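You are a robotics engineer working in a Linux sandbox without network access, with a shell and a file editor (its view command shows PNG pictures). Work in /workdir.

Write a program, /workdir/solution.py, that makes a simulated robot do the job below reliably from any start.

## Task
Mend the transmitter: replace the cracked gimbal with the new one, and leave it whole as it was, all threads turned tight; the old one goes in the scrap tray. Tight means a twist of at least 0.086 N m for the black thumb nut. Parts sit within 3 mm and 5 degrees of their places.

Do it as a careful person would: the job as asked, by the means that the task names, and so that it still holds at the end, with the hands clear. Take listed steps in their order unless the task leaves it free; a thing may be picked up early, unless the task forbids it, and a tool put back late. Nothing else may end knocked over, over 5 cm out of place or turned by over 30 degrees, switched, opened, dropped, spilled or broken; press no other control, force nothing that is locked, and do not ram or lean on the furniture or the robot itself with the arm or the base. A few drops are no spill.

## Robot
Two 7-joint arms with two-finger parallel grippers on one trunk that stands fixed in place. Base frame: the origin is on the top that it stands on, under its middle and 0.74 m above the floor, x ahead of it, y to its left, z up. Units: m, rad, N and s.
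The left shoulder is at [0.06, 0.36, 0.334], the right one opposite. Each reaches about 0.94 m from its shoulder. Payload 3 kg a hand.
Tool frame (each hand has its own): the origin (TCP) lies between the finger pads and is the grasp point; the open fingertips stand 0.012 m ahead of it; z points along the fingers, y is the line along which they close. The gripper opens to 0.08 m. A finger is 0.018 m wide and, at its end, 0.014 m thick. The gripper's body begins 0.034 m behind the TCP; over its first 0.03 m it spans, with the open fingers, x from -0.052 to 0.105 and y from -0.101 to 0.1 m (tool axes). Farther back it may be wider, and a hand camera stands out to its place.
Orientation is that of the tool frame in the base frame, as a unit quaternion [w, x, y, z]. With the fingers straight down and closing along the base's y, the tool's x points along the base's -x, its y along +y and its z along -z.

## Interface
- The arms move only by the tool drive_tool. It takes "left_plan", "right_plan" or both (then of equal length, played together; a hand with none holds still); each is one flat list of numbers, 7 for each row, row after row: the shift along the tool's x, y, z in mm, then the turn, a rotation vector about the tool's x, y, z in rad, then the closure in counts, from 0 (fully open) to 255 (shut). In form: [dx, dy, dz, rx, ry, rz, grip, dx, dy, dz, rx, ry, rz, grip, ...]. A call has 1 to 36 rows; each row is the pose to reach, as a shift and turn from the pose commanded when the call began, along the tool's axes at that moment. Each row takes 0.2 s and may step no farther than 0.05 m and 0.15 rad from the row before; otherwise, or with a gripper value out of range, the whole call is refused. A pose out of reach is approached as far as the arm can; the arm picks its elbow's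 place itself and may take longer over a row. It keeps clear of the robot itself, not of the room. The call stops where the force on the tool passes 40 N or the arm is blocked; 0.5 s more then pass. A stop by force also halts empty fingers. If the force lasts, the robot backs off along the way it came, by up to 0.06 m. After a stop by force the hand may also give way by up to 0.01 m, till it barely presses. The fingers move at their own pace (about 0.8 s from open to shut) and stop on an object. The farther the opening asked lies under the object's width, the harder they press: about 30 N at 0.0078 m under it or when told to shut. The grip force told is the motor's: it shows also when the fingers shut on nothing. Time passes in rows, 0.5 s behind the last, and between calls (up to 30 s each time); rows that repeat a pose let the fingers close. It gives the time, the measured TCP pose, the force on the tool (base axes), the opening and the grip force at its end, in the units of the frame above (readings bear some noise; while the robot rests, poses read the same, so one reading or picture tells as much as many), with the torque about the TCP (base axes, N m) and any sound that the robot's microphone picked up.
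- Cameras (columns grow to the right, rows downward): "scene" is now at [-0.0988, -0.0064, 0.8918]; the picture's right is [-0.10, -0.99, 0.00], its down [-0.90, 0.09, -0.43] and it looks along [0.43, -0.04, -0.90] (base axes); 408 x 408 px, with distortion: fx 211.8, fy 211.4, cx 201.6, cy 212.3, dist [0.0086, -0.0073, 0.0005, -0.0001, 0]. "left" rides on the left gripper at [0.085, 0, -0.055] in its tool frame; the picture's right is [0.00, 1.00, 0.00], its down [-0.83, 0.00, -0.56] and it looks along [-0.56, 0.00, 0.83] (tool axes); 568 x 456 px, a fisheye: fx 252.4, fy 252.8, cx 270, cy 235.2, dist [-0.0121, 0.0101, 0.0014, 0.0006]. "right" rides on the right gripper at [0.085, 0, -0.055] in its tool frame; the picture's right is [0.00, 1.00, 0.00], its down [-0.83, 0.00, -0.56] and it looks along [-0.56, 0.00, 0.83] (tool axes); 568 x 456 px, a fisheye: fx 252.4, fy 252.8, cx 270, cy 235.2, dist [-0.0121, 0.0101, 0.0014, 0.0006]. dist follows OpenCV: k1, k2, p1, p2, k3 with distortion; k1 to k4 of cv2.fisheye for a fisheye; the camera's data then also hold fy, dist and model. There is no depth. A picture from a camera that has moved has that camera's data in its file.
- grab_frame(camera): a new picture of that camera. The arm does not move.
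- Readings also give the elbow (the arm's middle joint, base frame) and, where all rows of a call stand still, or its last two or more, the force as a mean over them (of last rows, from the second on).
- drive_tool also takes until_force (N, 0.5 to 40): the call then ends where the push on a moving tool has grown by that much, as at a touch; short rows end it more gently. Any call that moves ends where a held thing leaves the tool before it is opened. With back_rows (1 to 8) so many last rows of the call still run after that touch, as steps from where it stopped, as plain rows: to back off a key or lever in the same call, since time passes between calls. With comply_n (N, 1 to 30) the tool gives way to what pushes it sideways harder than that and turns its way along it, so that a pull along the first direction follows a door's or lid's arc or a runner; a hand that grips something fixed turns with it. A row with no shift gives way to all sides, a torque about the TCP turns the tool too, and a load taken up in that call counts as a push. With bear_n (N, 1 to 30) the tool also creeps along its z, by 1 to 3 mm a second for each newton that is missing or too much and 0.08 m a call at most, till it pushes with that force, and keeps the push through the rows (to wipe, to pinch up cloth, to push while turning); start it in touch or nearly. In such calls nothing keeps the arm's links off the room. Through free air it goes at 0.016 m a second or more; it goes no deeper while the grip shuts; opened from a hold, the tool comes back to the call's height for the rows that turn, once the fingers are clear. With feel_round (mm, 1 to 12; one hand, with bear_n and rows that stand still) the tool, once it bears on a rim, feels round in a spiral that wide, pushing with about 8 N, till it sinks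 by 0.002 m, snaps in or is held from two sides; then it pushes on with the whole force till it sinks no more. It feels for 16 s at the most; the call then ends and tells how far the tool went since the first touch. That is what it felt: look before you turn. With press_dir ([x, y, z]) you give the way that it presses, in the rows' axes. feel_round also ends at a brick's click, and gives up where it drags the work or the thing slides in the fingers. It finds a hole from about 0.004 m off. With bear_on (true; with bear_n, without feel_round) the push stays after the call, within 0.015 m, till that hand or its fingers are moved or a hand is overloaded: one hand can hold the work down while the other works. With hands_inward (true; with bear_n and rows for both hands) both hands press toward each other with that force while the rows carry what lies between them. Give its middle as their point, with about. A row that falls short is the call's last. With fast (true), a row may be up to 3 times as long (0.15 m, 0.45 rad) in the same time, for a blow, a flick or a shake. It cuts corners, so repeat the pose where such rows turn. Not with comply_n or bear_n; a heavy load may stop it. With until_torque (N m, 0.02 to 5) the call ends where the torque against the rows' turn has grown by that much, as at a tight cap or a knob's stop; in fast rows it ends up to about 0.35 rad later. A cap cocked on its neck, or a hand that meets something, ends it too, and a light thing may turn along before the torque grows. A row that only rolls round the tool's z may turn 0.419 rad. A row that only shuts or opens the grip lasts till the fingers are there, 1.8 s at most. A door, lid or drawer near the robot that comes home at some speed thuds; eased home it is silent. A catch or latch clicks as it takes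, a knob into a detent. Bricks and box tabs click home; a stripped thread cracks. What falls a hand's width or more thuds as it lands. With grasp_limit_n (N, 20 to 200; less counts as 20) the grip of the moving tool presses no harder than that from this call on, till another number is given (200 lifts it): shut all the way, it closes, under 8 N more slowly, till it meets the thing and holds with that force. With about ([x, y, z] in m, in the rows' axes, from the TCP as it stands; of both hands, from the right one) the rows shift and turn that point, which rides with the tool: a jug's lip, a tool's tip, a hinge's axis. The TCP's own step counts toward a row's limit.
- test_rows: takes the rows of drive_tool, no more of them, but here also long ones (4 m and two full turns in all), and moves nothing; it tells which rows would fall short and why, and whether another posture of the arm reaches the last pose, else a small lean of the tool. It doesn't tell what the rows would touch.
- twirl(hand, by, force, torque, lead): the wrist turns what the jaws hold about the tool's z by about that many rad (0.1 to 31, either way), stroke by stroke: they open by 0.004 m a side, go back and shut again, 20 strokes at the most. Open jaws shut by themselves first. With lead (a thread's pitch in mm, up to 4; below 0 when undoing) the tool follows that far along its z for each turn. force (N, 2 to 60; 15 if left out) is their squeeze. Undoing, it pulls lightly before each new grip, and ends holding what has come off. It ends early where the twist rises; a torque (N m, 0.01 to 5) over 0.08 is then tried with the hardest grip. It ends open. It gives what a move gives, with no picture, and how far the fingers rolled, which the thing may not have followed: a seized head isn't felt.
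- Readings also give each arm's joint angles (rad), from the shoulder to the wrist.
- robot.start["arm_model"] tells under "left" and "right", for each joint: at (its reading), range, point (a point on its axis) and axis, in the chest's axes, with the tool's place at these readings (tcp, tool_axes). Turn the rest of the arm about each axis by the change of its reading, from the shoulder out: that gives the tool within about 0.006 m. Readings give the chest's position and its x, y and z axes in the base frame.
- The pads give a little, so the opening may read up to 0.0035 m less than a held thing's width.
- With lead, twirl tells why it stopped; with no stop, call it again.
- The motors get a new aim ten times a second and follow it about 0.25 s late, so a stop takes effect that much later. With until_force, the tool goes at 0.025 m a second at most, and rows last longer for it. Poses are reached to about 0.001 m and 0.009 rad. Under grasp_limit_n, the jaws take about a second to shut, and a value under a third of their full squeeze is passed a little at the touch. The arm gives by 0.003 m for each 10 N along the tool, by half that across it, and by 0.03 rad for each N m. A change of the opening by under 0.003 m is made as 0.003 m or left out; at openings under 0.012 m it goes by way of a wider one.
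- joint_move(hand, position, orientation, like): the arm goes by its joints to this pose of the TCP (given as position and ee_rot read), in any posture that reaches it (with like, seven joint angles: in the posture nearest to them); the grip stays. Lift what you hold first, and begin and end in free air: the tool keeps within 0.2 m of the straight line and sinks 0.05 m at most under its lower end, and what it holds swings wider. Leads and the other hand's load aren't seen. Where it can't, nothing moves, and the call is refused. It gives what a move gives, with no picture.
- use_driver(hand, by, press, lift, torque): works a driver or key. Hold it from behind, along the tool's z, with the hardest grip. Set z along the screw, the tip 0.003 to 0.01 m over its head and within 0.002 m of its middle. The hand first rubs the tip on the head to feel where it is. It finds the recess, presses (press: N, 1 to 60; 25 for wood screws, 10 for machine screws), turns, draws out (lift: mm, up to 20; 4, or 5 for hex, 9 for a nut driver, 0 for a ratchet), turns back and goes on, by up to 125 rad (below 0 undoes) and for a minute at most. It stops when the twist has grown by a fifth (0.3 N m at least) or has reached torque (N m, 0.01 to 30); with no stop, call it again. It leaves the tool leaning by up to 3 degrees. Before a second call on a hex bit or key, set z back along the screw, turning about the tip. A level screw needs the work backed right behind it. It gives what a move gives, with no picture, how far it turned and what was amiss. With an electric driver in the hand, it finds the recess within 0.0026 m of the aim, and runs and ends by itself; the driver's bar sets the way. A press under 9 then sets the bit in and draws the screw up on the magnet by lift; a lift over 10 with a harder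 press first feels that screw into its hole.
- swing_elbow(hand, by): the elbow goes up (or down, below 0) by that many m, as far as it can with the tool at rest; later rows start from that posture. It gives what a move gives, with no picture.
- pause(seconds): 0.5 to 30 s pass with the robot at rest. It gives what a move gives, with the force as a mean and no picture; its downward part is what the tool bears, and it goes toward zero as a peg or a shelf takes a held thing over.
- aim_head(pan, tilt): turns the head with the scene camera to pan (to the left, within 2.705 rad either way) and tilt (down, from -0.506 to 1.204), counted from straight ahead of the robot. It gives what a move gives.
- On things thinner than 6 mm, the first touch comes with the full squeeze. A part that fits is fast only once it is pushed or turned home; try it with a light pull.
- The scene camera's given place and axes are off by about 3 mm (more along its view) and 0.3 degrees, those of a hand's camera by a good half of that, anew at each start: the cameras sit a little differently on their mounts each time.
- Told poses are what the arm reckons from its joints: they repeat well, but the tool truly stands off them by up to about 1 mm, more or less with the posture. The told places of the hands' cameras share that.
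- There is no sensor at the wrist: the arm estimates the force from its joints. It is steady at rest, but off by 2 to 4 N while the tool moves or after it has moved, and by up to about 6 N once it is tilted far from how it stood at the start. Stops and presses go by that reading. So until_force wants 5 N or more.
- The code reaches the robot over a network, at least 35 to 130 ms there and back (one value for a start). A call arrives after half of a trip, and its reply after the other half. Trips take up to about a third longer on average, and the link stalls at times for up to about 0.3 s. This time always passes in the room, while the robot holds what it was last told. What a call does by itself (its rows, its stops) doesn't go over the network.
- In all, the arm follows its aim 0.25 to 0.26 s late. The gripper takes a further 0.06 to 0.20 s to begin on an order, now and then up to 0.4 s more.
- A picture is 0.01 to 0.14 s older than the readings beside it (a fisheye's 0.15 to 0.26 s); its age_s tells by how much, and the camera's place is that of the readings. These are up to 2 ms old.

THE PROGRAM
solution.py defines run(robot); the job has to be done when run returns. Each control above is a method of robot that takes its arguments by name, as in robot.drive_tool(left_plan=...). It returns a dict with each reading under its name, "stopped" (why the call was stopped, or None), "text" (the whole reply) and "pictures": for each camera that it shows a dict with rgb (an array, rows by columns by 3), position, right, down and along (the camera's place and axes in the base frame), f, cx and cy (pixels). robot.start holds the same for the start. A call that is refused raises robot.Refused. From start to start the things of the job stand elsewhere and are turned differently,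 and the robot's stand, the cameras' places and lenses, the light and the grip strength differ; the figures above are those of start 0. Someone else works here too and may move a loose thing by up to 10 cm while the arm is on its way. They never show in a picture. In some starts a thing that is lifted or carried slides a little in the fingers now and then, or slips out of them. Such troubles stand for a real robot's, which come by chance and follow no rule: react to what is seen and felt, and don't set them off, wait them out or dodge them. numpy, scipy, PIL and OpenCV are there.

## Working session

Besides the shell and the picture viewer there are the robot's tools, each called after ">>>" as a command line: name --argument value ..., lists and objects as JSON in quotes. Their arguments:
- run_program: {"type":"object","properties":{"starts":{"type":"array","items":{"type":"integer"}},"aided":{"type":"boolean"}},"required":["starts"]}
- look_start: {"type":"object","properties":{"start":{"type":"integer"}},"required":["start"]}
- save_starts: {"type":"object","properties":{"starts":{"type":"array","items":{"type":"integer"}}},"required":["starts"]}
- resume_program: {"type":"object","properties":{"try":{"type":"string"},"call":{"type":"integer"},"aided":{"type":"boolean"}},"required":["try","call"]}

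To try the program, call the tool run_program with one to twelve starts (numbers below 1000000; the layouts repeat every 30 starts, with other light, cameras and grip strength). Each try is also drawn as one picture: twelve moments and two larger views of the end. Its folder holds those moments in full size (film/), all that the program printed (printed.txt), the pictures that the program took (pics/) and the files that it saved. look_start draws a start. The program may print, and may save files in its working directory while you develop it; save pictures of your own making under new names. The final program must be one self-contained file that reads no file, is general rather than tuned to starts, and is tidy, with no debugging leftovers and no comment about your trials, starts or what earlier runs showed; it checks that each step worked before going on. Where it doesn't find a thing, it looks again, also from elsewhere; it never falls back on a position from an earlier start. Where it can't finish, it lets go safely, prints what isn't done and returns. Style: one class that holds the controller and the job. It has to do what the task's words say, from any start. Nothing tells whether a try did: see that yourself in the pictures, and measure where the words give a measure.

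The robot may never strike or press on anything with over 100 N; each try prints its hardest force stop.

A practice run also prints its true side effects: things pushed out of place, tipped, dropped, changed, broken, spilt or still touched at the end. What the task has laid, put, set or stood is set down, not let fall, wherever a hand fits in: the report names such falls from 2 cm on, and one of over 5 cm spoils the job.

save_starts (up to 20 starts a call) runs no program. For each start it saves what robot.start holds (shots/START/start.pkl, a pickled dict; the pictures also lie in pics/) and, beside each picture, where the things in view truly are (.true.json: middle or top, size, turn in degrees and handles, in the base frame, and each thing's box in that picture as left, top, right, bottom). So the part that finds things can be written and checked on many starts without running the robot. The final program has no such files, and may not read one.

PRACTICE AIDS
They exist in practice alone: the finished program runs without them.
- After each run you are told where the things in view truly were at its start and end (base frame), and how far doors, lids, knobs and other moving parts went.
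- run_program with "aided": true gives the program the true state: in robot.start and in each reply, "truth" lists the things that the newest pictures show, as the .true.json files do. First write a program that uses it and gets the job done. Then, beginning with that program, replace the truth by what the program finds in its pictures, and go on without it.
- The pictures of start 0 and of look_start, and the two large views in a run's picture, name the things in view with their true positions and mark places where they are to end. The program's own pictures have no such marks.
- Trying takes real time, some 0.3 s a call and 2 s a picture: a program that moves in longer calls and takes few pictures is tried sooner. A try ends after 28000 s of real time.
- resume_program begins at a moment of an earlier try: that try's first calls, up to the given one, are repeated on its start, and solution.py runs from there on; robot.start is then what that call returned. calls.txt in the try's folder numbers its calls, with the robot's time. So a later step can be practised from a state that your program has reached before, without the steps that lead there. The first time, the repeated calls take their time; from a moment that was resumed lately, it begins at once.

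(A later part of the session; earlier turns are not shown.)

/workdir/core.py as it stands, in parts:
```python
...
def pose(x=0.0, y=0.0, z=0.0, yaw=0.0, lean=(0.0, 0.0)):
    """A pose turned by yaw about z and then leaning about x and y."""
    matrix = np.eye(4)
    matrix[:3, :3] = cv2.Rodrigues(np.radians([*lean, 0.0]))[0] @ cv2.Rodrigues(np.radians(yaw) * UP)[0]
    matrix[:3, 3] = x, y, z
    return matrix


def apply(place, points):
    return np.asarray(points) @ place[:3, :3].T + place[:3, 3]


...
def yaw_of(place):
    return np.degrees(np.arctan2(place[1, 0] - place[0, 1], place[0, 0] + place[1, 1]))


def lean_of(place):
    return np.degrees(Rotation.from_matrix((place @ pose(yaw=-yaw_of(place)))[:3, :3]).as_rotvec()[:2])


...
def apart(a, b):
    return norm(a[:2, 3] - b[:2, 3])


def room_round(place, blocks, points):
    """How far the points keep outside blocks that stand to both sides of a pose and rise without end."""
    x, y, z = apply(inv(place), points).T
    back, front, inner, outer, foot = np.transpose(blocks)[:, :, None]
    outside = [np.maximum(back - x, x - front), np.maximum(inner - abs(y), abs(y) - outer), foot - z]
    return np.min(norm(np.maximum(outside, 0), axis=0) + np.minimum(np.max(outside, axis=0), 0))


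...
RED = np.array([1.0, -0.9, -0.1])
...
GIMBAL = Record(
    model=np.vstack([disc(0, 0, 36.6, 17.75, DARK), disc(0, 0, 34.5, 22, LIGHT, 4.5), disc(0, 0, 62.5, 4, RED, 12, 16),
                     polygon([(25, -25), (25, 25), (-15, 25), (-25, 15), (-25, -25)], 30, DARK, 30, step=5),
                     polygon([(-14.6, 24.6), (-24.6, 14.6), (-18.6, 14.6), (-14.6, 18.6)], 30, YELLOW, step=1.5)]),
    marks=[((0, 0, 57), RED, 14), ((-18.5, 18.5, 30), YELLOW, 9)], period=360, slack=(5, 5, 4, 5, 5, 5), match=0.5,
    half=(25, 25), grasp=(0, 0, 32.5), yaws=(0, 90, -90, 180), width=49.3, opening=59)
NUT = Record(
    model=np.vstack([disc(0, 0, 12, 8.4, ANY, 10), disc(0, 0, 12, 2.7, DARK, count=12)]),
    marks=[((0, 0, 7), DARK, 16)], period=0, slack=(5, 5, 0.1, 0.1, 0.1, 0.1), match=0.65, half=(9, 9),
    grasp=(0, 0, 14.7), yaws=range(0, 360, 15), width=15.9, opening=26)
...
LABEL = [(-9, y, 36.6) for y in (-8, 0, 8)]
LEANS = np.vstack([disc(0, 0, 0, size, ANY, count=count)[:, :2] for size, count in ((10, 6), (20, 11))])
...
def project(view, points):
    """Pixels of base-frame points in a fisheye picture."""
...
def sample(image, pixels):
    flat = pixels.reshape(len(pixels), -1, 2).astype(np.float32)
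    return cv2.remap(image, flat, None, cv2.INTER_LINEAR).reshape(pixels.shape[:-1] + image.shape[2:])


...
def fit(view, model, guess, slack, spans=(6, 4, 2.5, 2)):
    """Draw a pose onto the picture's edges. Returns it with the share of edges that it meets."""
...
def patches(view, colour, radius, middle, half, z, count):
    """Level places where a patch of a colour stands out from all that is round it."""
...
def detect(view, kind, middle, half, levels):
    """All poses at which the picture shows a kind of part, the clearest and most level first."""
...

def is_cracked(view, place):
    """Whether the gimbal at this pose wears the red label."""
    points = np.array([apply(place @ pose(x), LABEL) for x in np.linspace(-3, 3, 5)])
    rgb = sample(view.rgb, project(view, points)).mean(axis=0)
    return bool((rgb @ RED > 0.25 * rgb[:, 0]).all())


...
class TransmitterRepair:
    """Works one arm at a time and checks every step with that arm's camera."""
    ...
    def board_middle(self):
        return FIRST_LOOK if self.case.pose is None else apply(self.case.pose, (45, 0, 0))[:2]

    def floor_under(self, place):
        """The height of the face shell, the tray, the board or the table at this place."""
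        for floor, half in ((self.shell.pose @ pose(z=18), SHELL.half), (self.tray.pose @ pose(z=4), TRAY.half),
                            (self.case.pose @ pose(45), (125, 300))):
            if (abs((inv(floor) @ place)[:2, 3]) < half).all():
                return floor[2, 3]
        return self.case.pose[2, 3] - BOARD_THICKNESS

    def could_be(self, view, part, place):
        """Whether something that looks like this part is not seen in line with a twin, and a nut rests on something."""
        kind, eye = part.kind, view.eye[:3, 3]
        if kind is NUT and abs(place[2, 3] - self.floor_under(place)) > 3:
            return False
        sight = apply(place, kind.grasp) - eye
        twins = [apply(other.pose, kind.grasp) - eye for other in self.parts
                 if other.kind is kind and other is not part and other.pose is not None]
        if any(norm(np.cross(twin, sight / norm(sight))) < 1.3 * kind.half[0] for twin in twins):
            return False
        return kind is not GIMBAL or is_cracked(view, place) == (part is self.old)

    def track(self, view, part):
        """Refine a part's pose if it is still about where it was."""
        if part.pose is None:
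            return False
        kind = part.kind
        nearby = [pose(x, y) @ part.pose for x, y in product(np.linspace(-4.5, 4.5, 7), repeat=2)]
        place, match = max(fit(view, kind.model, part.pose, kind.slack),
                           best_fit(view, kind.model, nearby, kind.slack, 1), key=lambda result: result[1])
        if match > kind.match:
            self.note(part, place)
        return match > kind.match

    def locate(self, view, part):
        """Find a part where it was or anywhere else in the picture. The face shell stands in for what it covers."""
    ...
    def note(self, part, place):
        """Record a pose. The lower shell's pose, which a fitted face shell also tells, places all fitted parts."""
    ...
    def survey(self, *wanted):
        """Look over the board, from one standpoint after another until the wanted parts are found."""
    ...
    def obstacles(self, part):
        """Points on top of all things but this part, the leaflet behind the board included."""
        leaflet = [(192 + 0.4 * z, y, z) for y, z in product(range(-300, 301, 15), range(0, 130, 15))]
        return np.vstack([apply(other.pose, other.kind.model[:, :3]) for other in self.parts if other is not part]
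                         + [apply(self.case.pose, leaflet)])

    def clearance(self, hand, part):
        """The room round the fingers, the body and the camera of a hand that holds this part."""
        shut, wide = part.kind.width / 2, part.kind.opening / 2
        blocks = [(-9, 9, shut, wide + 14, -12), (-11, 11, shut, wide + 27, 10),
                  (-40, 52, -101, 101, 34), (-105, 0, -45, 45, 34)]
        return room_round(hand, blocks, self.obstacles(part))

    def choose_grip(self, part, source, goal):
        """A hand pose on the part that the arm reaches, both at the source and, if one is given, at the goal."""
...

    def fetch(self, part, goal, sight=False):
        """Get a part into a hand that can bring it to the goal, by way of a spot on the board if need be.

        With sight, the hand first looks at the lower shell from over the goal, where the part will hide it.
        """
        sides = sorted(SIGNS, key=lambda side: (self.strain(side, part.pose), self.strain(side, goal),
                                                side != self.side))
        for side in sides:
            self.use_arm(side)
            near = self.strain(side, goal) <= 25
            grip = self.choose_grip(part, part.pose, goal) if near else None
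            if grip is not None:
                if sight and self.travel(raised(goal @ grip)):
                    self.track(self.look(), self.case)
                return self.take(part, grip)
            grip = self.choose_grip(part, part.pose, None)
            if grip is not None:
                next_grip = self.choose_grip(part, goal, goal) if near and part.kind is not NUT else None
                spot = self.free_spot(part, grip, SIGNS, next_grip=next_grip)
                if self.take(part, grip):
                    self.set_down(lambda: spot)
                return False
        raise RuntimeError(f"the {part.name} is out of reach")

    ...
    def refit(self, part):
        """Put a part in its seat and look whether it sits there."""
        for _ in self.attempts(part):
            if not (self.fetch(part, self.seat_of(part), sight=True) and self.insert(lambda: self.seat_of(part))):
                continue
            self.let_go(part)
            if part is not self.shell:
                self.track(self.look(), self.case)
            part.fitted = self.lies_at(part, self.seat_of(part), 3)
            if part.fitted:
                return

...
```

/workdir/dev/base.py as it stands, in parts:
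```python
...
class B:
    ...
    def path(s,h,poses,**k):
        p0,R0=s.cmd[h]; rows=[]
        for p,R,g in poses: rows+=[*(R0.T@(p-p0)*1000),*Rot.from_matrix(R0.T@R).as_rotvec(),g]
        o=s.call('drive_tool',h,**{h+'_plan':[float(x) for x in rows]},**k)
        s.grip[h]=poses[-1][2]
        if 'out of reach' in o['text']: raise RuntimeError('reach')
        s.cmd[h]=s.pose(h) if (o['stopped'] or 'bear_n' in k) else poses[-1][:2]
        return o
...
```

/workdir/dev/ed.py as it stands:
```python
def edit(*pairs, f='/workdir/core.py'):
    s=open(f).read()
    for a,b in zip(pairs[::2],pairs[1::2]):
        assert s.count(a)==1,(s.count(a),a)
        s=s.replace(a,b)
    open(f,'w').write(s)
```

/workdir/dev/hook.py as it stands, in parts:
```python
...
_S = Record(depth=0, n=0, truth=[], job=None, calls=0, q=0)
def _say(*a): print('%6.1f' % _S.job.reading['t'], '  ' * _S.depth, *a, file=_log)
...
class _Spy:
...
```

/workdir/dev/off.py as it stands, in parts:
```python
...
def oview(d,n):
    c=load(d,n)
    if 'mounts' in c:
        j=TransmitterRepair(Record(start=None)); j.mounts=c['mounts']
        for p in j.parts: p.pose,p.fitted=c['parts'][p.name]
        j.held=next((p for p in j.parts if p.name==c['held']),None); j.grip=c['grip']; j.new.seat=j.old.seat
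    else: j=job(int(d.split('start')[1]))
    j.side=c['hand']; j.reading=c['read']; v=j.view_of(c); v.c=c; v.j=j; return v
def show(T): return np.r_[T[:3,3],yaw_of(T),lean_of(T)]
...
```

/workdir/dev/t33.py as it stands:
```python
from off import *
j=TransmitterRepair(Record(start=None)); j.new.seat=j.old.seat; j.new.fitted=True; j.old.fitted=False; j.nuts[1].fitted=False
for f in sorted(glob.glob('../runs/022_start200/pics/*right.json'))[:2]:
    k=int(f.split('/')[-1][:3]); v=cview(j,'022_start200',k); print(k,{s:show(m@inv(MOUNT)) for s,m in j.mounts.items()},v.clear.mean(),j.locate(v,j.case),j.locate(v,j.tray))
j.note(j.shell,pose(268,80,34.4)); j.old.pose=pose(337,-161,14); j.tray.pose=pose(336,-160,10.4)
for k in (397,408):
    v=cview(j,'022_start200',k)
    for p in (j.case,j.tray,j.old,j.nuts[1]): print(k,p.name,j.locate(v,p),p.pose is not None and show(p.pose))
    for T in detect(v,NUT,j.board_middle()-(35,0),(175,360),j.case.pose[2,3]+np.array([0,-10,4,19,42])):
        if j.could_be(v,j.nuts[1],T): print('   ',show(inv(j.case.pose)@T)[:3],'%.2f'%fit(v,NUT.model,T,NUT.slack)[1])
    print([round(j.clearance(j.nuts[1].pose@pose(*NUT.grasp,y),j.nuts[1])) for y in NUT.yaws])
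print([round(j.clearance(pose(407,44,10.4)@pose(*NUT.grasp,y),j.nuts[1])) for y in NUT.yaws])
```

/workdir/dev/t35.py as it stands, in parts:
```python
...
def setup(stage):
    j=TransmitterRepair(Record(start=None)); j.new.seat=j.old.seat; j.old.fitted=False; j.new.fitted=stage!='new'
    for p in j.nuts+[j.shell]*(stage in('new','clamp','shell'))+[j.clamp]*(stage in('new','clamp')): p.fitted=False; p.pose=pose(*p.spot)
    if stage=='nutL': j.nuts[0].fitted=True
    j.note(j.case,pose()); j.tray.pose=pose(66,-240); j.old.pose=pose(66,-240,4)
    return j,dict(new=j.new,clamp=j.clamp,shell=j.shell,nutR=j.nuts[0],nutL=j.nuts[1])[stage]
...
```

```bash
cd /workdir/dev && python - <<'EOF'
from ed import edit
edit('''        kind, eye = part.kind, view.eye[:3, 3]
''','''        kind, eye, middle = part.kind, view.eye[:3, 3], part.kind.model[:, :3].mean(axis=0)
''','sight = apply(place, kind.grasp) - eye','sight = apply(place, middle) - eye',
'twins = [apply(other.pose, kind.grasp) - eye','twins = [apply(other.pose, middle) - eye')
EOF
python t36.py && python t35.py
```

```text
dict_keys(['right', 'left'])
9 [True, True, True] [271.9 -22.8   9.7   0.    0.    0. ] [ 184.5 -229.1    3.2  111.2    1.   -16.2]
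12 [True, True, True] [271.8 -22.4  10.6   0.    0.    0. ] [ 183.6 -228.2    2.8  109.5    0.   -15.4]
223 True [ 182.8 -225.6    2.5  109.1   -0.3  -14.8] 0.77 0.0s
241 True [  85.5 -203.9   -2.   114.1    0.     0.5] 0.82 1.3s
245 False   1.9s
248 False   2.1s
252 False   2.1s
255 False   2.2s
258 True [  87.8 -204.7   -1.2  113.7   -0.3    0.1] 0.90 2.1s
262 False   2.2s
265 False   2.3s
290 True [  87.4 -205.3   -2.3  113.7   -0.3    0.3] 0.88 2.4s
297 False   2.5s
328 False   2.4s
359 False   2.3s
good [279.8 -68.4  16.6   0.    0.    0. ]
nutR
 160           ...........           ..34666666  
 150           ..........             .ppppppppp 
 140           ....                    ....ppppp 
 130           ..33                    ppppppppp 
 120           ..p3                              
 110           .....                             
 100           ..........                        
  90            ...........        ..            
  80             ....................            
  70                   ..............            
  60                   ..............            
  50                   ..............            
  40                   ..............            
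  30                       ........              
nutL
 160  ...........          ...........           
 150  ..........             ..........          
 140 pppppp....              ..........          
 130 .ppppp....               .........          
 120 ..pp...p..               .......            
 110  .........              ........            
 100          ..            .........            
  90           ...        ...........            
  80           p.....................            
  70                   .............             
  60                   ............              
  50                   ..........                
  40                   .......                   
  30                   p..                       
```

```bash
cd /workdir/dev && cat > t37.py <<'EOF'
from off import *
from t35 import setup
for stage in ('clamp','shell','new'):
    j,p=setup(stage); things=j.obstacles(p); j.obstacles=lambda _:things; print(stage); K=p.kind; hx,hy=K.half
    c=p.spot if stage!='new' else (-50,-200); R=101 if stage!='new' else 160
    for x in range(c[0]+R//10*10,c[0]-R,-10):
        s=''
        for y in range(c[1]+R,c[1]-R,-6):
            T=pose(x,y)
            if apart(T,pose(*c))>R or (abs(x)<63+hx and abs(y)<86+hy) or (abs(x-66)<50+hx and abs(y+240)<50+hy) or room_round(T,[(-hx,hx,-hy,hy,-1)],things)<3 or x>170: s+=' '; continue
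            w0=[0] if stage!='new' else [0,22,45,67]
            w0=[w for w in w0 if room_round(T@pose(yaw=w),[(-hx,hx,-hy,hy,-1)],things)>=3]
            a=min(max(j.clearance(T@pose(yaw=u)@pose(*K.grasp,w),p) for w in K.yaws) for u in w0)
            b=a if a>-3 else min(max(j.clearance(T@pose(yaw=u)@pose(*K.grasp,w)@pose(lean=(0,q)),p) for w in K.yaws for q in (0,12,-12,24,-24)) for u in w0)
            s+='.' if a>-3 else 'p' if b>-3 else str(min(9,int(-b)))
        if s.strip(): print('%4d'%x,s)
EOF
python t37.py; cat t20.py; grep -n "grab_frame" ../runs/022_start245/calls.txt | sed -n 24,34p; ls ../runs/022_start245/pics/*.png | grep -v 000_ | sed -n 24,34p
```

```text
clamp
 152  .................................
 142  .................................
 132 ..................................
 122  .................................
shell
 125                .....              
 115           ............            
 105        ..............             
  95      ................             
  85     .................             
  75    ..................             
  65   ...................             
  55  ....................             
  45  ....................             
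  35  ....................             
  25 .....................             
  15  ....................             
   5  ....................             
  -5  ....................             
 -15   ...................             
 -25    ..................             
 -35     .................             
 -45      ................             
 -55        ..............             
 -65           ...........             
 -75                .....              
new
  90               .......                                 
  80             .........                                 
  70              ........                                 
  60              ........                                 
  50              ........                          .      
  40              ........                          ..     
  30              ........                          ...    
  20              ........                          ....   
  10              ........                          .....  
   0              ........                          .....  
 -10              ..........                      ........ 
 -20              ........................................ 
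 -30              .........................................
 -40              .........................................
 -50              .........................................
 -60              .........................................
 -70              .........................................
 -80             ......................................... 
 -90          ............................................ 
-100   ..................................................  
-110   ..................................................  
-120    ................................................   
-130     ..............................................    
-140      ............................................     
-150       ..........................................      
-160         .......................................       
-170           ...................................         
-180             ...............................           
-190               ..........................              
-200                   ..................                  
# replay every choose_grip of a logged run with the present code
from off import *
import re,sys
for d in sys.argv[1:]:
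    pic=0; out=[]
    for l in open(f'../runs/{d}/log.txt'):
        m=re.search(r'PIC (\d+)',l)
        if m: pic=int(m.group(1))
        m=re.search(r'> choose_grip ([a-z ]+?) (\[.*\]|None)',l)
        if m:
            v=oview(d,pic+1); j=v.j; j.can_reach=lambda *a:True; p=next(p for p in j.parts if p.name==m.group(1))
            g=None
            if m.group(2)!='None': a=np.array(m.group(2)[1:-1].split(),float); g=pose(*a[:4],a[4:])
            grip=j.choose_grip(p,g)
            out.append('%s %s'%(p.name[:9],None if grip is None else '%d/%d room %.1f %.1f'%(yaw_of(p.pose@grip),yaw_of(g@grip) if g is not None else 999,j.clearance(p.pose@grip,p),j.clearance(g@grip,p) if g is not None else 99)))
    print(d,' | '.join(out))
140:140 267.3 s grab_frame
143:143 269.9 s grab_frame
150:150 278.5 s grab_frame
153:153 281.5 s grab_frame
160:160 293.0 s grab_frame
164:164 297.5 s grab_frame
167:167 301.5 s grab_frame
175:175 314.3 s grab_frame
178:178 317.2 s grab_frame
185:185 325.8 s grab_frame
188:188 330.4 s grab_frame
../runs/022_start245/pics/171_right.png
../runs/022_start245/pics/175_right.png
../runs/022_start245/pics/182_right.png
../runs/022_start245/pics/185_right.png
../runs/022_start245/pics/193_left.png
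../runs/022_start245/pics/197_left.png
../runs/022_start245/pics/201_left.png
../runs/022_start245/pics/209_left.png
../runs/022_start245/pics/212_left.png
../runs/022_start245/pics/220_left.png
../runs/022_start245/pics/223_left.png
```

```bash
cd /workdir && cat > dev/res245.py <<'EOF'

def run(robot):
    j = _S.job = TransmitterRepair(_Spy(robot))
    try:
        j.side = 'left'; j.new.seat = j.old.seat; z = 10.4
        for p, T in ((j.shell, pose(295, 175, z)), (j.clamp, pose(399, 95, z)), (j.nuts[0], pose(397, -167, z)), (j.nuts[1], pose(399, -111, z)), (j.old, pose(335, -260, z + 4)),
                     (j.tray, pose(336, -260, z)), (j.new, pose(183, -226, 2.5, 109, (0, -15)))):
            p.fitted = False; p.pose = T
        j.note(j.case, pose(270, -20, z))
        j.survey(j.case, j.new)
        keep = j.new.pose
        for x in (145, 115, 85, 55):
            s = ''
            for y in (20, -40, -100, -160, -200, -240, -280, -320):
                for w in (0, 45):
                    n = _S.calls
                    g = j.choose_grip(j.new, pose(x, y, 0, w), None)
                    s += '%9s' % ('-' if g is None else '%d/%d' % (yaw_of(pose(yaw=w) @ g), norm(lean_of(g))))
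                s += ' |'
            print(x, s)
        j.refit(j.new)
    except Exception: _say(_tb.format_exc()); print(_tb.format_exc()[-400:])
    print('t', _S.job.reading['t'], 'pics', _S.n, 'calls', _S.calls)
EOF
cat core.py dev/hook.py dev/res245.py > solution.py
```

```text
(no output)
```

>>> resume_program --try "022_start245" --call 206

```text
start 245: the program ran to its end; ended at 524 s after 704 calls; force stops 0; side effects: none; picture: runs/023_start245/film.png
truly, at the start (base frame, m): new gimbal middle [0.175, -0.222, 0.038], turned 20.0 degrees; right gimbal middle [0.278, -0.066, 0.048], turned -90.0 degrees; gimbal clamp middle [0.278, -0.02, 0.053], turned -90.0 degrees; white face shell middle [0.27, -0.02, 0.05], turned -90.0 degrees; black thumb nut middle [0.226, 0.046, 0.058], turned -90.0 degrees; black thumb nut middle [0.226, -0.086, 0.058], turned -90.0 degrees; cracked gimbal middle [0.278, 0.026, 0.048], turned -90.0 degrees; scrap tray top [0.336, -0.26, 0.014], turned 90.0 degrees; transmitter leaflet middle [0.576, -0.052, 0.133], turned -95.0 degrees; scrap tray middle [0.336, -0.26, 0.024], turned -90.0 degrees; green repair board middle [0.315, -0.02, 0.01], turned -90.0 degrees; transmitter lower shell middle [0.284, -0.02, 0.036], turned -90.0 degrees
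truly, at the end (base frame, m): new gimbal middle [0.277, 0.025, 0.048], turned -90.0 degrees; right gimbal middle [0.278, -0.066, 0.048], turned -90.0 degrees; gimbal clamp middle [0.399, 0.095, 0.017], turned -90.0 degrees; white face shell middle [0.295, 0.175, 0.026], turned -90.0 degrees; black thumb nut middle [0.399, -0.111, 0.016], turned 112.0 degrees; black thumb nut middle [0.397, -0.167, 0.016], turned 112.0 degrees; cracked gimbal middle [0.335, -0.26, 0.046], turned -90.0 degrees; scrap tray top [0.336, -0.26, 0.014], turned 90.0 degrees; transmitter lower shell middle [0.283, -0.02, 0.036], turned -90.0 degrees; green repair board middle [0.315, -0.02, 0.01], turned -90.0 degrees; transmitter leaflet middle [0.576, -0.052, 0.133], turned -95.0 degrees; scrap tray middle [0.336, -0.26, 0.024], turned -90.0 degrees
145       0/0    -45/0 |      0/0    -45/0 |      0/0    -45/0 |      0/0    -45/0 |    -90/0   -135/0 |   -90/24  -135/24 |        -        - |        -        - |
115     180/0    -45/0 |      0/0    -45/0 |      0/0    -45/0 |      0/0    -45/0 |    -90/0   -135/0 |        -        - |        -        - |        -        - |
85    180/12   -135/0 |     0/12   -45/24 |      0/0   -45/12 |    -90/0    -45/0 |   -90/12  -135/12 |        -        - |        -        - |        -        - |
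55         -        - |        -        - |    -90/0   -45/12 |    -90/0    -45/0 |   -90/12  -135/24 |        -        - |        -        - |        -        - |
t 524.2 pics 21 calls 704
```

```bash
cd /workdir && paste <(grep grab_frame runs/022_start200/calls.txt) <(ls runs/022_start200/pics/*.png | grep -v 000_) | tail -6; tail -14 runs/022_start200/calls.txt; cd dev && python t33.py; grep -v "cannot reach\|test_rows" ../runs/023_start245/log.txt | grep -v "choose_grip" | cut -c1-150 | head -60
```

```text
345 598.9 s grab_frame	runs/022_start200/pics/394_right.png
348 604.0 s grab_frame	runs/022_start200/pics/397_right.png
352 607.2 s grab_frame	runs/022_start200/pics/401_right.png
355 612.3 s grab_frame	runs/022_start200/pics/404_right.png
359 617.2 s grab_frame	runs/022_start200/pics/408_right.png
366 629.4 s grab_frame	runs/022_start200/pics/416_left.png
356 614.2 s drive_tool
357 616.0 s drive_tool
358 617.1 s pause
359 617.2 s grab_frame
360 619.0 s drive_tool
361 622.6 s drive_tool
362 624.4 s joint_move
363 626.3 s joint_move
364 628.1 s drive_tool
365 629.2 s pause
366 629.4 s grab_frame
367 630.5 s drive_tool
368 633.5 s drive_tool
369 634.7 s joint_move
0 {'left': array([ 1.1, -1.9, -2.5,  0. , -0. , -0. ])} 0.69332993 False False
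10 {'left': array([ 1.1, -1.9, -2.5,  0. , -0. , -0. ]), 'right': array([ 0.9,  1.9,  0.6, -0. ,  0. , -0. ])} 0.6788285 True True
397 lower shell True [268.5  78.6  10.6   0.1   0.    0. ]
397 scrap tray True [ 336.6 -159.9   10.4    0.2   -0.     0. ]
397 cracked gimbal True [ 337.4 -164.7   13.2    0.3   -0.7    0.2]
397 left thumb nut True [396.8 -11.2  10.6   0.   -0.   -0. ]
    [128.  -90.1  -0. ] 0.91
    [  86.7 -260.3    4. ] 0.72
[6, 6, -5, -11, -12, -13, -11, -11, -10, -11, -11, -14, -11, -14, -11, -11, -10, -11, -11, -14, -12, -11, -5, 6]
408 lower shell True [268.4  78.6  10.5   0.1   0.    0. ]
408 scrap tray True [ 336.3 -160.    10.3    0.2   -0.     0. ]
408 cracked gimbal True [ 337.4 -164.9   13.    -0.1   -0.9    0.4]
408 left thumb nut True [406.9  43.4  10.5   0.    0.    0. ]
    [138.5 -35.4  -0. ] 0.90
    [  87.4 -260.9    4. ] 0.70
[-6, 1, -11, -14, -18, -22, -18, -19, -16, -14, -20, -22, -22, -23, -21, -11, -16, -18, -18, -21, -18, -17, -10, -2]
[-6, 2, -11, -14, -19, -22, -18, -19, -16, -14, -20, -22, -22, -23, -21, -11, -16, -18, -18, -21, -19, -17, -10, -2]
 340.7  > survey lower shell new gimbal
 346.1    move True [315. -20. 280.   0.   0.   0.] off [ 0.5 -0.7 -0.6  0.   0.1  0. ] F [0.8, -1.1, 0.0] gap 80.0 q [ 0.9 -0.2  0.1  2.4  0.   0.9  
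 347.2    PIC 1 #3
 347.2    > locate view lower shell
 347.2      track lower shell True q 0.98 [269.3 -21.3  10.1   0.3   0.    0. ] 
 347.2    < locate True [269.3 -21.3  10.1   0.3   0.    0. ] 
 347.2    > locate view new gimbal
 347.2      track new gimbal False q 0.02 [ 183.  -226.     2.5  109.     0.   -15. ] 
 347.2    < locate False [ 183.  -226.     2.5  109.     0.   -15. ] 
 351.0    move True [ 334.3 -151.1  280.     0.     0.     0. ] off [-0.4 -0.3  0.5 -0.1  0.2 -0. ] F [0.9, -0.3, 0.1] gap 80.0 q [ 0.9  0.1  0.2  2. 
 352.0    PIC 2 #6
 352.0    > locate view new gimbal
 352.0      track new gimbal False q 0.05 [ 183.  -226.     2.5  109.     0.   -15. ] 
 352.0    < locate False [ 183.  -226.     2.5  109.     0.   -15. ] 
 356.4    move True [334.3 108.9 280.    0.    0.    0. ] off [-0.4 -0.2 -1.4 -0.1 -0.1  0.1] F [1.2, -1.0, 0.0] gap 80.0 q [ 0.8 -0.5 -0.   2.7 -0.  
 357.5    PIC 3 #9
 357.5    > locate view new gimbal
 357.5      track new gimbal False q 0.06 [ 183.  -226.     2.5  109.     0.   -15. ] 
 357.5    < locate False [ 183.  -226.     2.5  109.     0.   -15. ] 
 361.9    move True [ 234.3 -121.1  280.     0.     0.     0. ] off [ 0.2  0.7  0.6 -0.1  0.1  0.1] F [0.9, 0.2, -0.7] gap 80.0 q [ 0.9 -0.   0.3  2.3
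 362.9    PIC 4 #12
 362.9    > locate view new gimbal
 362.9      track new gimbal False q 0.05 [ 183.  -226.     2.5  109.     0.   -15. ] 
 362.9    < locate True [  86.1 -204.3   -1.2  113.4   -0.    -0. ] 
 362.9  < survey None
 362.9  > refit new gimbal
 362.9    > survey lower shell scrap tray new gimbal new gimbal
 420.8      move True [314.3 -21.1 280.    0.    0.    0. ] off [-0.5  0.5  0.2  0.2 -0.2 -0. ] F [0.3, 1.2, 0.6] gap 80.0 q [ 0.8 -0.2  0.2  2.4  0. 
 421.9      PIC 5 #628
 421.9      > locate view lower shell
 421.9        track lower shell True q 0.73 [269.4 -21.1   9.6   0.3   0.    0. ] 
 421.9      < locate True [269.4 -21.1   9.6   0.3   0.    0. ] 
 421.9      > locate view scrap tray
 421.9        track scrap tray True q 0.82 [ 335.7 -259.5   10.4   -0.1   -0.     0. ] 
 421.9      < locate True [ 335.7 -259.5   10.4   -0.1   -0.     0. ] 
 421.9      > locate view new gimbal
 421.9        track new gimbal False q 0.34 [  86.1 -204.3   -1.2  113.4   -0.    -0. ] 
 421.9      < locate False [  86.1 -204.3   -1.2  113.4   -0.    -0. ] 
 421.9      > locate view new gimbal
 421.9        track new gimbal False q 0.34 [  86.1 -204.3   -1.2  113.4   -0.    -0. ] 
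 421.9      < locate False [  86.1 -204.3   -1.2  113.4   -0.    -0. ] 
 428.1      move True [ 334.4 -150.8  280.     0.     0.     0. ] off [-0.2 -1.   0.3  0.2 -0.1 -0. ] F [1.0, 1.0, -0.3] gap 80.0 q [ 0.8  0.2  0.3  2
 429.1      PIC 6 #631
 429.1      > locate view new gimbal
 429.1        track new gimbal False q 0.00 [  86.1 -204.3   -1.2  113.4   -0.    -0. ] 
 429.1      < locate False [  86.1 -204.3   -1.2  113.4   -0.    -0. ] 
 429.1      > locate view new gimbal
 429.1        track new gimbal False q 0.00 [  86.1 -204.3   -1.2  113.4   -0.    -0. ] 
 429.1      < locate False [  86.1 -204.3   -1.2  113.4   -0.    -0. ] 
 435.8      move True [334.4 109.2 280.    0.    0.    0. ] off [0.9 0.5 0.2 0.1 0.  0. ] F [1.2, 0.0, 0.2] gap 80.0 q [ 0.7 -0.5  0.   2.7  0.   0.9 
 436.9      PIC 7 #634
 436.9      > locate view new gimbal
 436.9        track new gimbal False q 0.00 [  86.1 -204.3   -1.2  113.4   -0.    -0. ] 
 436.9      < locate False [  86.1 -204.3   -1.2  113.4   -0.    -0. ] 
 436.9      > locate view new gimbal
 436.9        track new gimbal False q 0.00 [  86.1 -204.3   -1.2  113.4   -0.    -0. ] 
 436.9      < locate False [  86.1 -204.3   -1.2  113.4   -0.    -0. ] 
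 443.8      move True [ 234.4 -120.8  280.     0.     0.     0. ] off [-1.4 -0.1 -0.1 -0.5  0.1 -0. ] F [0.5, 0.4, -0.1] gap 80.0 q [ 0.9 -0.1  0.3  2
 444.9      PIC 8 #637
 444.9      > locate view new gimbal
```

```bash
cd /workdir/dev && python - <<'EOF'
from ed import edit
s=open('../core.py').read()
a=s.index('    def could_be'); b=s.index('    def track')
edit(s[a:b],'''    def could_be(self, view, part, place):
        """Whether what looks like this part is not a twin of it. A nut also rests on something and is no stick's knob."""
        kind = part.kind
        if kind is NUT and abs(place[2, 3] - self.floor_under(place)) > 3:
            return False
        way = sight(view, kind, place)
        for other in self.parts:
            alike = other.kind is kind or (kind is NUT and other.kind is GIMBAL)
            if alike and other is not part and other.pose is not None:
                if norm(np.cross(sight(view, other.kind, other.pose), way / norm(way))) < 1.3 * other.kind.half[0]:
                    return False
        return kind is not GIMBAL or is_cracked(view, place) == (part is self.old)

''',
'''def is_cracked(view, place):''','''def sight(view, kind, place):
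    """The line from the camera to the middle of a part."""
    return apply(place, kind.model[:, :3].mean(axis=0)) - view.eye[:3, 3]


def is_cracked(view, place):''',
'def fetch(self, part, goal, sight=False):','def fetch(self, part, goal, preview=False):',
'With sight, the hand','With preview, the hand',
'if sight and self.travel','if preview and self.travel',
'sight=True','preview=True')
EOF
awk 'length>120' ../core.py; python t33.py; python t36.py; cat t26.py; cat t27.py; ls -d ../runs/*/ | while read d; do [ -f $d/log.txt ] && echo -n "$(basename $d) "; done
```

```text
        """Whether what looks like this part is not a twin of it. A nut also rests on something and is no stick's knob."""
0 {'left': array([ 1.1, -1.9, -2.5,  0. , -0. , -0. ])} 0.69332993 False False
10 {'left': array([ 1.1, -1.9, -2.5,  0. , -0. , -0. ]), 'right': array([ 0.9,  1.9,  0.6, -0. ,  0. , -0. ])} 0.6788285 True True
397 lower shell True [268.5  78.6  10.6   0.1   0.    0. ]
397 scrap tray True [ 336.6 -159.9   10.4    0.2   -0.     0. ]
397 cracked gimbal True [ 337.4 -164.7   13.2    0.3   -0.7    0.2]
397 left thumb nut True [396.8 -11.2  10.6   0.   -0.   -0. ]
    [128.  -90.1  -0. ] 0.91
[6, 6, -5, -11, -12, -13, -11, -11, -10, -11, -11, -14, -11, -14, -11, -11, -10, -11, -11, -14, -12, -11, -5, 6]
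408 lower shell True [268.4  78.6  10.5   0.1   0.    0. ]
408 scrap tray True [ 336.3 -160.    10.3    0.2   -0.     0. ]
408 cracked gimbal True [ 337.4 -164.9   13.    -0.1   -0.9    0.4]
408 left thumb nut True [406.9  43.4  10.5   0.    0.    0. ]
    [138.5 -35.4  -0. ] 0.90
[-6, 1, -11, -14, -18, -22, -18, -19, -16, -14, -20, -22, -22, -23, -21, -11, -16, -18, -18, -21, -18, -17, -10, -2]
[-6, 2, -11, -14, -19, -22, -18, -19, -16, -14, -20, -22, -22, -23, -21, -11, -16, -18, -18, -21, -19, -17, -10, -2]
dict_keys(['right', 'left'])
9 [True, True, True] [271.9 -22.8   9.7   0.    0.    0. ] [ 184.5 -229.1    3.2  111.2    1.   -16.2]
12 [True, True, True] [271.8 -22.4  10.6   0.    0.    0. ] [ 183.6 -228.2    2.8  109.5    0.   -15.4]
223 True [ 182.8 -225.6    2.5  109.1   -0.3  -14.8] 0.77 0.0s
241 True [  85.5 -203.9   -2.   114.1    0.     0.5] 0.82 1.1s
245 False   1.7s
248 False   1.9s
252 False   1.9s
255 False   1.8s
258 True [  87.8 -204.7   -1.2  113.7   -0.3    0.1] 0.90 1.8s
262 False   1.9s
265 False   1.8s
290 True [  87.4 -205.3   -2.3  113.7   -0.3    0.3] 0.88 1.8s
297 False   1.7s
328 False   1.8s
359 False   1.8s
good [279.8 -68.4  16.6   0.    0.    0. ]
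# replay every survey: locate case, tray, new + from-scratch detection of shell/clamp/gimbals
from off import *
import re,sys
for d in sys.argv[1:]:
    L=open(f'../runs/{d}/log.txt').read().split('\n'); insurvey=False
    for l in L:
        if '> survey' in l: insurvey=True; what=l.split('survey')[1]
        m=re.search(r'PIC (\d+)',l)
        if m and insurvey:
            insurvey=False
            v=oview(d,int(m.group(1))); j=v.j
            if j.case.pose is None or j.tray.pose is None: continue
            out=[]
            for p in [j.case]+([] if j.new.fitted else [j.tray,j.new]):
                out.append(int(j.locate(v,p)))
            p=[p for p in j.parts if what.strip().endswith(p.name)][0]
            if p is not j.case:
                j.track(v,p); old=p.pose; p.pose=None; f=p.fitted; t=time.time(); r=j.locate(v,p)
                out+=[p.name,r,r and show(inv(old)@p.pose),'%.1fs'%(time.time()-t)]
            print(d,m.group(1),*out)
# last survey of each run: is the old gimbal accepted in the tray
from off import *
import re,sys,os
for d in sorted(glob.glob('../runs/019_*')+glob.glob('../runs/018_*')):
    d=os.path.basename(d); last=None; ins=False
    for l in open(f'../runs/{d}/log.txt'):
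        if '> survey' in l: ins=True
        m=re.search(r'PIC (\d+)',l)
        if m and ins: ins=False; last=int(m.group(1))
    v=oview(d,last); j=v.j
    r=[j.locate(v,p) for p in (j.case,j.tray,j.old)]
    print(d,r,'%.1f %.1f'%(apart(j.old.pose,j.tray.pose),norm(lean_of(j.old.pose))),'q %.2f %.2f'%(fit(v,TRAY.model,j.tray.pose,TRAY.slack)[1],fit(v,GIMBAL.model,j.old.pose,GIMBAL.slack)[1]))
012_start0 012_start3 012_start5 012_start6 013_start0 013_start3 013_start5 013_start6 014_start1 014_start10 014_start13 014_start19 014_start22 014_start24 014_start28 014_start35 014_start36 014_start7 014_start8 014_start9 015_start1 015_start10 015_start11 015_start13 015_start19 015_start22 015_start24 015_start35 015_start36 015_start4 015_start7 015_start9 016_start11 016_start12 016_start13 016_start14 016_start15 016_start16 016_start17 016_start18 016_start20 016_start21 016_start36 016_start4 017_start11 017_start12 017_start13 017_start14 017_start15 017_start16 017_start17 017_start18 017_start36 017_start4 018_start15 018_start20 018_start21 018_start23 018_start25 018_start26 018_start27 018_start29 018_start33 018_start38 018_start4 018_start58 019_start29 019_start30 019_start31 019_start32 019_start37 019_start39 019_start40 019_start43 019_start49 019_start58 019_start65 019_start66 023_start245 
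```

```bash
cd /workdir/dev && python - <<'EOF'
from ed import edit
edit('''"""Whether what looks like this part is not a twin of it. A nut also rests on something and is no stick's knob."""''',
'''"""Whether what looks like this part is not its twin. A nut also rests on something and is no stick's knob."""''')
EOF
awk 'length>120' ../core.py
cat > t38.py <<'EOF'
# from-scratch detection in every survey picture: misses and false candidates
from off import *
import re,sys,os
cv2.setNumThreads(1)
tot=miss=0
for d in sys.argv[1:]:
    d=os.path.basename(d); ins=False; pics=[]
    for l in open(f'../runs/{d}/log.txt'):
        if '> survey' in l: ins=True; what=l.split('survey')[1].strip()
        m=re.search(r'PIC (\d+)',l)
        if m and ins: ins=False; pics.append((int(m.group(1)),what))
    for n,what in pics:
        v=oview(d,n); j=v.j
        if j.case.pose is None or j.tray.pose is None or j.new.pose is None: continue
        p=[p for p in j.parts if what.endswith(p.name)][0]
        if p is j.case: continue
        j.locate(v,j.case)
        if not j.track(v,p): continue
        lv=j.case.pose[2,3]+np.array([0,-10,4,19,42])
        C=[T for T in detect(v,p.kind,j.board_middle()-(70,0),(215,370),lv) if j.could_be(v,p,T)]
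        tot+=1
        if not C or apart(C[0],p.pose)>5: miss+=1; print('MISS',d,n,p.name,show(p.pose),C and show(C[0]))
        for T in C:
            if apart(T,p.pose)>25: print('false',d,n,p.name,show(inv(j.case.pose)@T),'%.2f'%fit(v,p.kind.model,T,p.kind.slack)[1])
print(tot,miss)
EOF
export OMP_NUM_THREADS=1 OPENBLAS_NUM_THREADS=1; (python t38.py ../runs/018_* > /tmp/a.txt 2>&1 &  python t38.py ../runs/019_* > /tmp/b.txt 2>&1; wait); cat /tmp/a.txt /tmp/b.txt | cut -c1-200 | tail -50
```

```text
MISS 018_start23 16 face shell [269.1 130.   35.1   0.3   0.   -0.2] []
false 018_start23 64 right thumb nut [-16.3 367.1 -10.   -0.1   0.    0. ] 0.66
false 018_start23 70 left thumb nut [-42.6 368.3 -10.   -0.1   0.   -0. ] 0.64
MISS 018_start25 16 face shell [269.9  78.6  34.1  -0.2  -0.3  -0.1] []
MISS 018_start26 15 face shell [269.   79.   34.7  -0.2  -0.   -0.5] []
false 018_start27 67 left thumb nut [-15.1 368.2 -10.   -0.1   0.    0. ] 0.68
MISS 018_start29 4 new gimbal [208.  -77.2   6.2  84.   -0.3  -0.8] [208.7 -71.9  13.   83.4  -0.7  -1. ]
false 018_start33 4 new gimbal [ -67.5 -173.    42.2  -34.2    2.8  -25.7] 0.51
false 018_start33 9 new gimbal [ -67.1 -172.3   43.4  -34.7    2.7  -27.7] 0.53
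MISS 018_start33 15 face shell [269.1 129.2  34.3   0.1   0.2  -0.2] []
MISS 018_start33 27 cracked gimbal [275.3 173.4  15.9   0.   -2.2   2.4] []
false 018_start33 33 new gimbal [ -66.9 -174.    42.   -35.     1.7  -27.2] 0.50
MISS 018_start38 15 face shell [268.5  79.3  35.1  -0.2  -0.2   0. ] []
false 018_start58 4 new gimbal [ -38.3 -187.    36.8  -34.3    4.7   -7.4] 0.56
false 018_start58 4 new gimbal [ -37.9 -185.6   38.6  -34.     5.2   -8.1] 0.54
false 018_start58 9 new gimbal [ -38.3 -185.9   37.6  -34.     5.1   -8.1] 0.53
false 018_start58 9 new gimbal [ -37.5 -182.7   40.3  -31.9    7.3   -8.8] 0.52
105 7
MISS 019_start30 27 cracked gimbal [226.1  73.5  14.4   0.6  -1.4   2.3] []
false 019_start32 4 new gimbal [ -52.9 -228.4   21.  -155.3    6.5    2.3] 0.52
false 019_start32 4 new gimbal [ -53.8 -229.    21.6 -153.3    5.1    3.3] 0.50
false 019_start32 9 new gimbal [ -53.3 -228.7   21.3 -153.7    5.7    3.7] 0.51
false 019_start32 9 new gimbal [ -53.3 -228.6   21.2 -154.6    6.2    3.9] 0.49
false 019_start37 34 new gimbal [ -77.8 -152.9   30.9 -100.8    8.8  -17.7] 0.56
false 019_start37 67 left thumb nut [-43.2 368.1 -10.   -0.1   0.   -0. ] 0.61
false 019_start39 4 new gimbal [ -87.7 -185.5   35.4 -144.8    2.6   -5.1] 0.51
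false 019_start39 4 new gimbal [ -83.9 -191.6   23.3 -141.8    6.2  -13. ] 0.50
false 019_start39 10 new gimbal [ -89.1 -182.9   39.1 -145.     2.    -3.7] 0.49
false 019_start39 34 new gimbal [ -88.6 -185.4   36.2 -144.7    2.5   -4.9] 0.50
false 019_start43 4 new gimbal [ -56.3 -144.    36.6  -10.7    9.    -6.8] 0.51
false 019_start43 10 new gimbal [ -56.4 -142.3   37.8  -10.6    9.4   -6.7] 0.53
MISS 019_start43 28 cracked gimbal [224.8 174.8  15.7   1.   -2.8   1.8] []
false 019_start58 4 new gimbal [ -38.7 -186.9   37.   -34.1    4.7   -7.6] 0.54
false 019_start58 4 new gimbal [ -38.3 -185.6   38.8  -33.9    5.1   -8.2] 0.54
false 019_start58 9 new gimbal [ -37.4 -185.5   38.3  -33.7    4.9   -7.9] 0.55
MISS 019_start58 27 cracked gimbal [275.6 223.6  15.   -0.2  -2.1   2.4] []
false 019_start58 33 new gimbal [ -38.5 -186.5   37.8  -33.9    5.1   -8. ] 0.55
MISS 019_start66 28 cracked gimbal [225.6  73.8  15.9  -0.1  -3.    2.2] []
123 4
```

```bash
cd /workdir/dev && cat > t39.py <<'EOF'
from off import *
for d,n,name in (('018_start23',16,'shell'),('018_start25',16,'shell'),('018_start26',15,'shell'),('018_start33',15,'shell'),('018_start38',15,'shell'),('018_start33',27,'old'),('019_start30',27,'old'),('019_start43',28,'old'),('019_start58',27,'old'),('019_start66',28,'old')):
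    v=oview(d,n); j=v.j; p=getattr(j,name); j.locate(v,j.case); j.track(v,p); lv=j.case.pose[2,3]+np.array([0,-10,4,19,42]); e=v.eye[:3,3]
    for off,half in ((35,(175,360)),(70,(215,360))):
        out=[]
        for mark,colour,radius in p.kind.marks:
            P=patches(v,colour,radius,j.board_middle()-(off,0),half,lv[0]+mark[2],30); m=apply(p.pose,mark)-e
            dd=norm(np.cross((P-e)/norm(P-e,axis=1)[:,None],m),axis=1); out.append((int(np.argmin(dd)),round(dd.min())))
        C=[T for T in detect(v,p.kind,j.board_middle()-(off,0),half,lv) if apart(T,p.pose)<6]
        print(d,n,name,off,'rank,dist',out,len(C),[int(j.could_be(v,p,T)) for T in C],[int(is_cracked(v,T)) for T in C] if name=='old' else '')
    if name=='old':
        pts=np.array([apply(p.pose@pose(x),LABEL) for x in np.linspace(-3,3,5)]); rgb=sample(v.rgb,project(v,pts)).mean(axis=0); print('   label',np.round(100*(rgb@RED)/rgb[:,0]))
EOF
python t39.py
```

```text
018_start23 16 shell 35 rank,dist [(2, 7)] 1 [1] 
018_start23 16 shell 70 rank,dist [(2, 8)] 0 [] 
018_start25 16 shell 35 rank,dist [(0, 7)] 1 [1] 
018_start25 16 shell 70 rank,dist [(0, 8)] 0 [] 
018_start26 15 shell 35 rank,dist [(0, 7)] 0 [] 
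018_start26 15 shell 70 rank,dist [(0, 8)] 0 [] 
018_start33 15 shell 35 rank,dist [(2, 10)] 0 [] 
018_start33 15 shell 70 rank,dist [(2, 8)] 0 [] 
018_start38 15 shell 35 rank,dist [(0, 7)] 1 [1] 
018_start38 15 shell 70 rank,dist [(0, 8)] 1 [1] 
018_start33 27 old 35 rank,dist [(5, 1), (4, 2)] 0 [] []
018_start33 27 old 70 rank,dist [(5, 1), (4, 2)] 0 [] []
   label [49. 51. 50.]
019_start30 27 old 35 rank,dist [(4, 2), (4, 2)] 0 [] []
019_start30 27 old 70 rank,dist [(4, 2), (4, 2)] 0 [] []
   label [46. 48. 47.]
019_start43 28 old 35 rank,dist [(4, 2), (4, 1)] 0 [] []
019_start43 28 old 70 rank,dist [(4, 2), (4, 1)] 0 [] []
   label [51. 51. 52.]
019_start58 27 old 35 rank,dist [(5, 1), (6, 1)] 0 [] []
019_start58 27 old 70 rank,dist [(5, 1), (6, 1)] 0 [] []
   label [47. 50. 48.]
019_start66 28 old 35 rank,dist [(5, 1), (4, 1)] 0 [] []
019_start66 28 old 70 rank,dist [(5, 1), (4, 1)] 0 [] []
   label [46. 49. 49.]
```

```bash
cd /workdir/dev && python - <<'EOF'
from ed import edit
edit('''    stances = [np.array([pose(yaw=yaw) for yaw in np.arange(-kind.period / 2, kind.period / 2 + 1, 8)])]
    if kind.slack[3] > 1:
        stances.append(np.vstack([pose(lean=lean) @ stances[0] for lean in LEANS]))
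    eye, found = view.eye[:3, 3], []
    for mark, colour, radius in kind.marks:
        for patch in patches(view, colour, radius, middle, half, levels[0] + mark[2], 4 if kind.period else 16):
            for level, turns in product(levels, stances):
                guesses, along = turns.copy(), (level + mark[2] - eye[2]) / (patch[2] - eye[2])
                guesses[:, :3, 3] = eye + along * (patch - eye) - turns[:, :3, :3] @ mark
''','''    turns = np.array([pose(yaw=yaw) for yaw in np.arange(-kind.period / 2, kind.period / 2 + 1, 8)])
    stances = [np.vstack([pose(x, y) @ turns for x, y in product((0, -5, 5), repeat=2)])]
    if kind.slack[3] > 1:
        stances.append(np.vstack([pose(lean=lean) @ turns for lean in LEANS]))
    eye, found = view.eye[:3, 3], []
    for mark, colour, radius in kind.marks:
        for patch in patches(view, colour, radius, middle, half, levels[0] + mark[2], 8 if kind.period else 20):
            for level, stance in product(levels, stances):
                guesses, along = stance.copy(), (level + mark[2] - eye[2]) / (patch[2] - eye[2])
                guesses[:, :3, 3] += eye + along * (patch - eye) - stance[:, :3, :3] @ mark
''','(215, 370)','(215, 360)')
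EOF
sed -i 's/(215,370)/(215,360)/; s/if apart(T,p.pose)>25: print/if norm(np.cross(sight(v,p.kind,p.pose),sight(v,p.kind,T)))\/norm(sight(v,p.kind,T))>12: print/' t38.py
export OMP_NUM_THREADS=1 OPENBLAS_NUM_THREADS=1; time (python t38.py ../runs/018_* > /tmp/a.txt 2>&1 &  python t38.py ../runs/019_* > /tmp/b.txt 2>&1; wait); cat /tmp/a.txt /tmp/b.txt | cut -c1-200 | tail -50
```

```text
false 018_start26 67 left thumb nut [-31.1 337.7 -10.    0.3  -0.    0. ] 0.66
MISS 018_start29 4 new gimbal [208.  -77.2   6.2  84.   -0.3  -0.8] [208.7 -71.9  13.   83.4  -0.7  -1. ]
105 1
false 019_start31 61 right thumb nut [-29.9 340.2 -10.   -0.1  -0.    0. ] 0.64
false 019_start31 67 left thumb nut [-31.6 339.9 -10.    0.5  -0.    0. ] 0.61
false 019_start37 61 right thumb nut [-30.7 339.3 -10.    0.   -0.    0. ] 0.68
123 0
real	4m39.846s
user	8m37.795s
sys	0m1.605s
```

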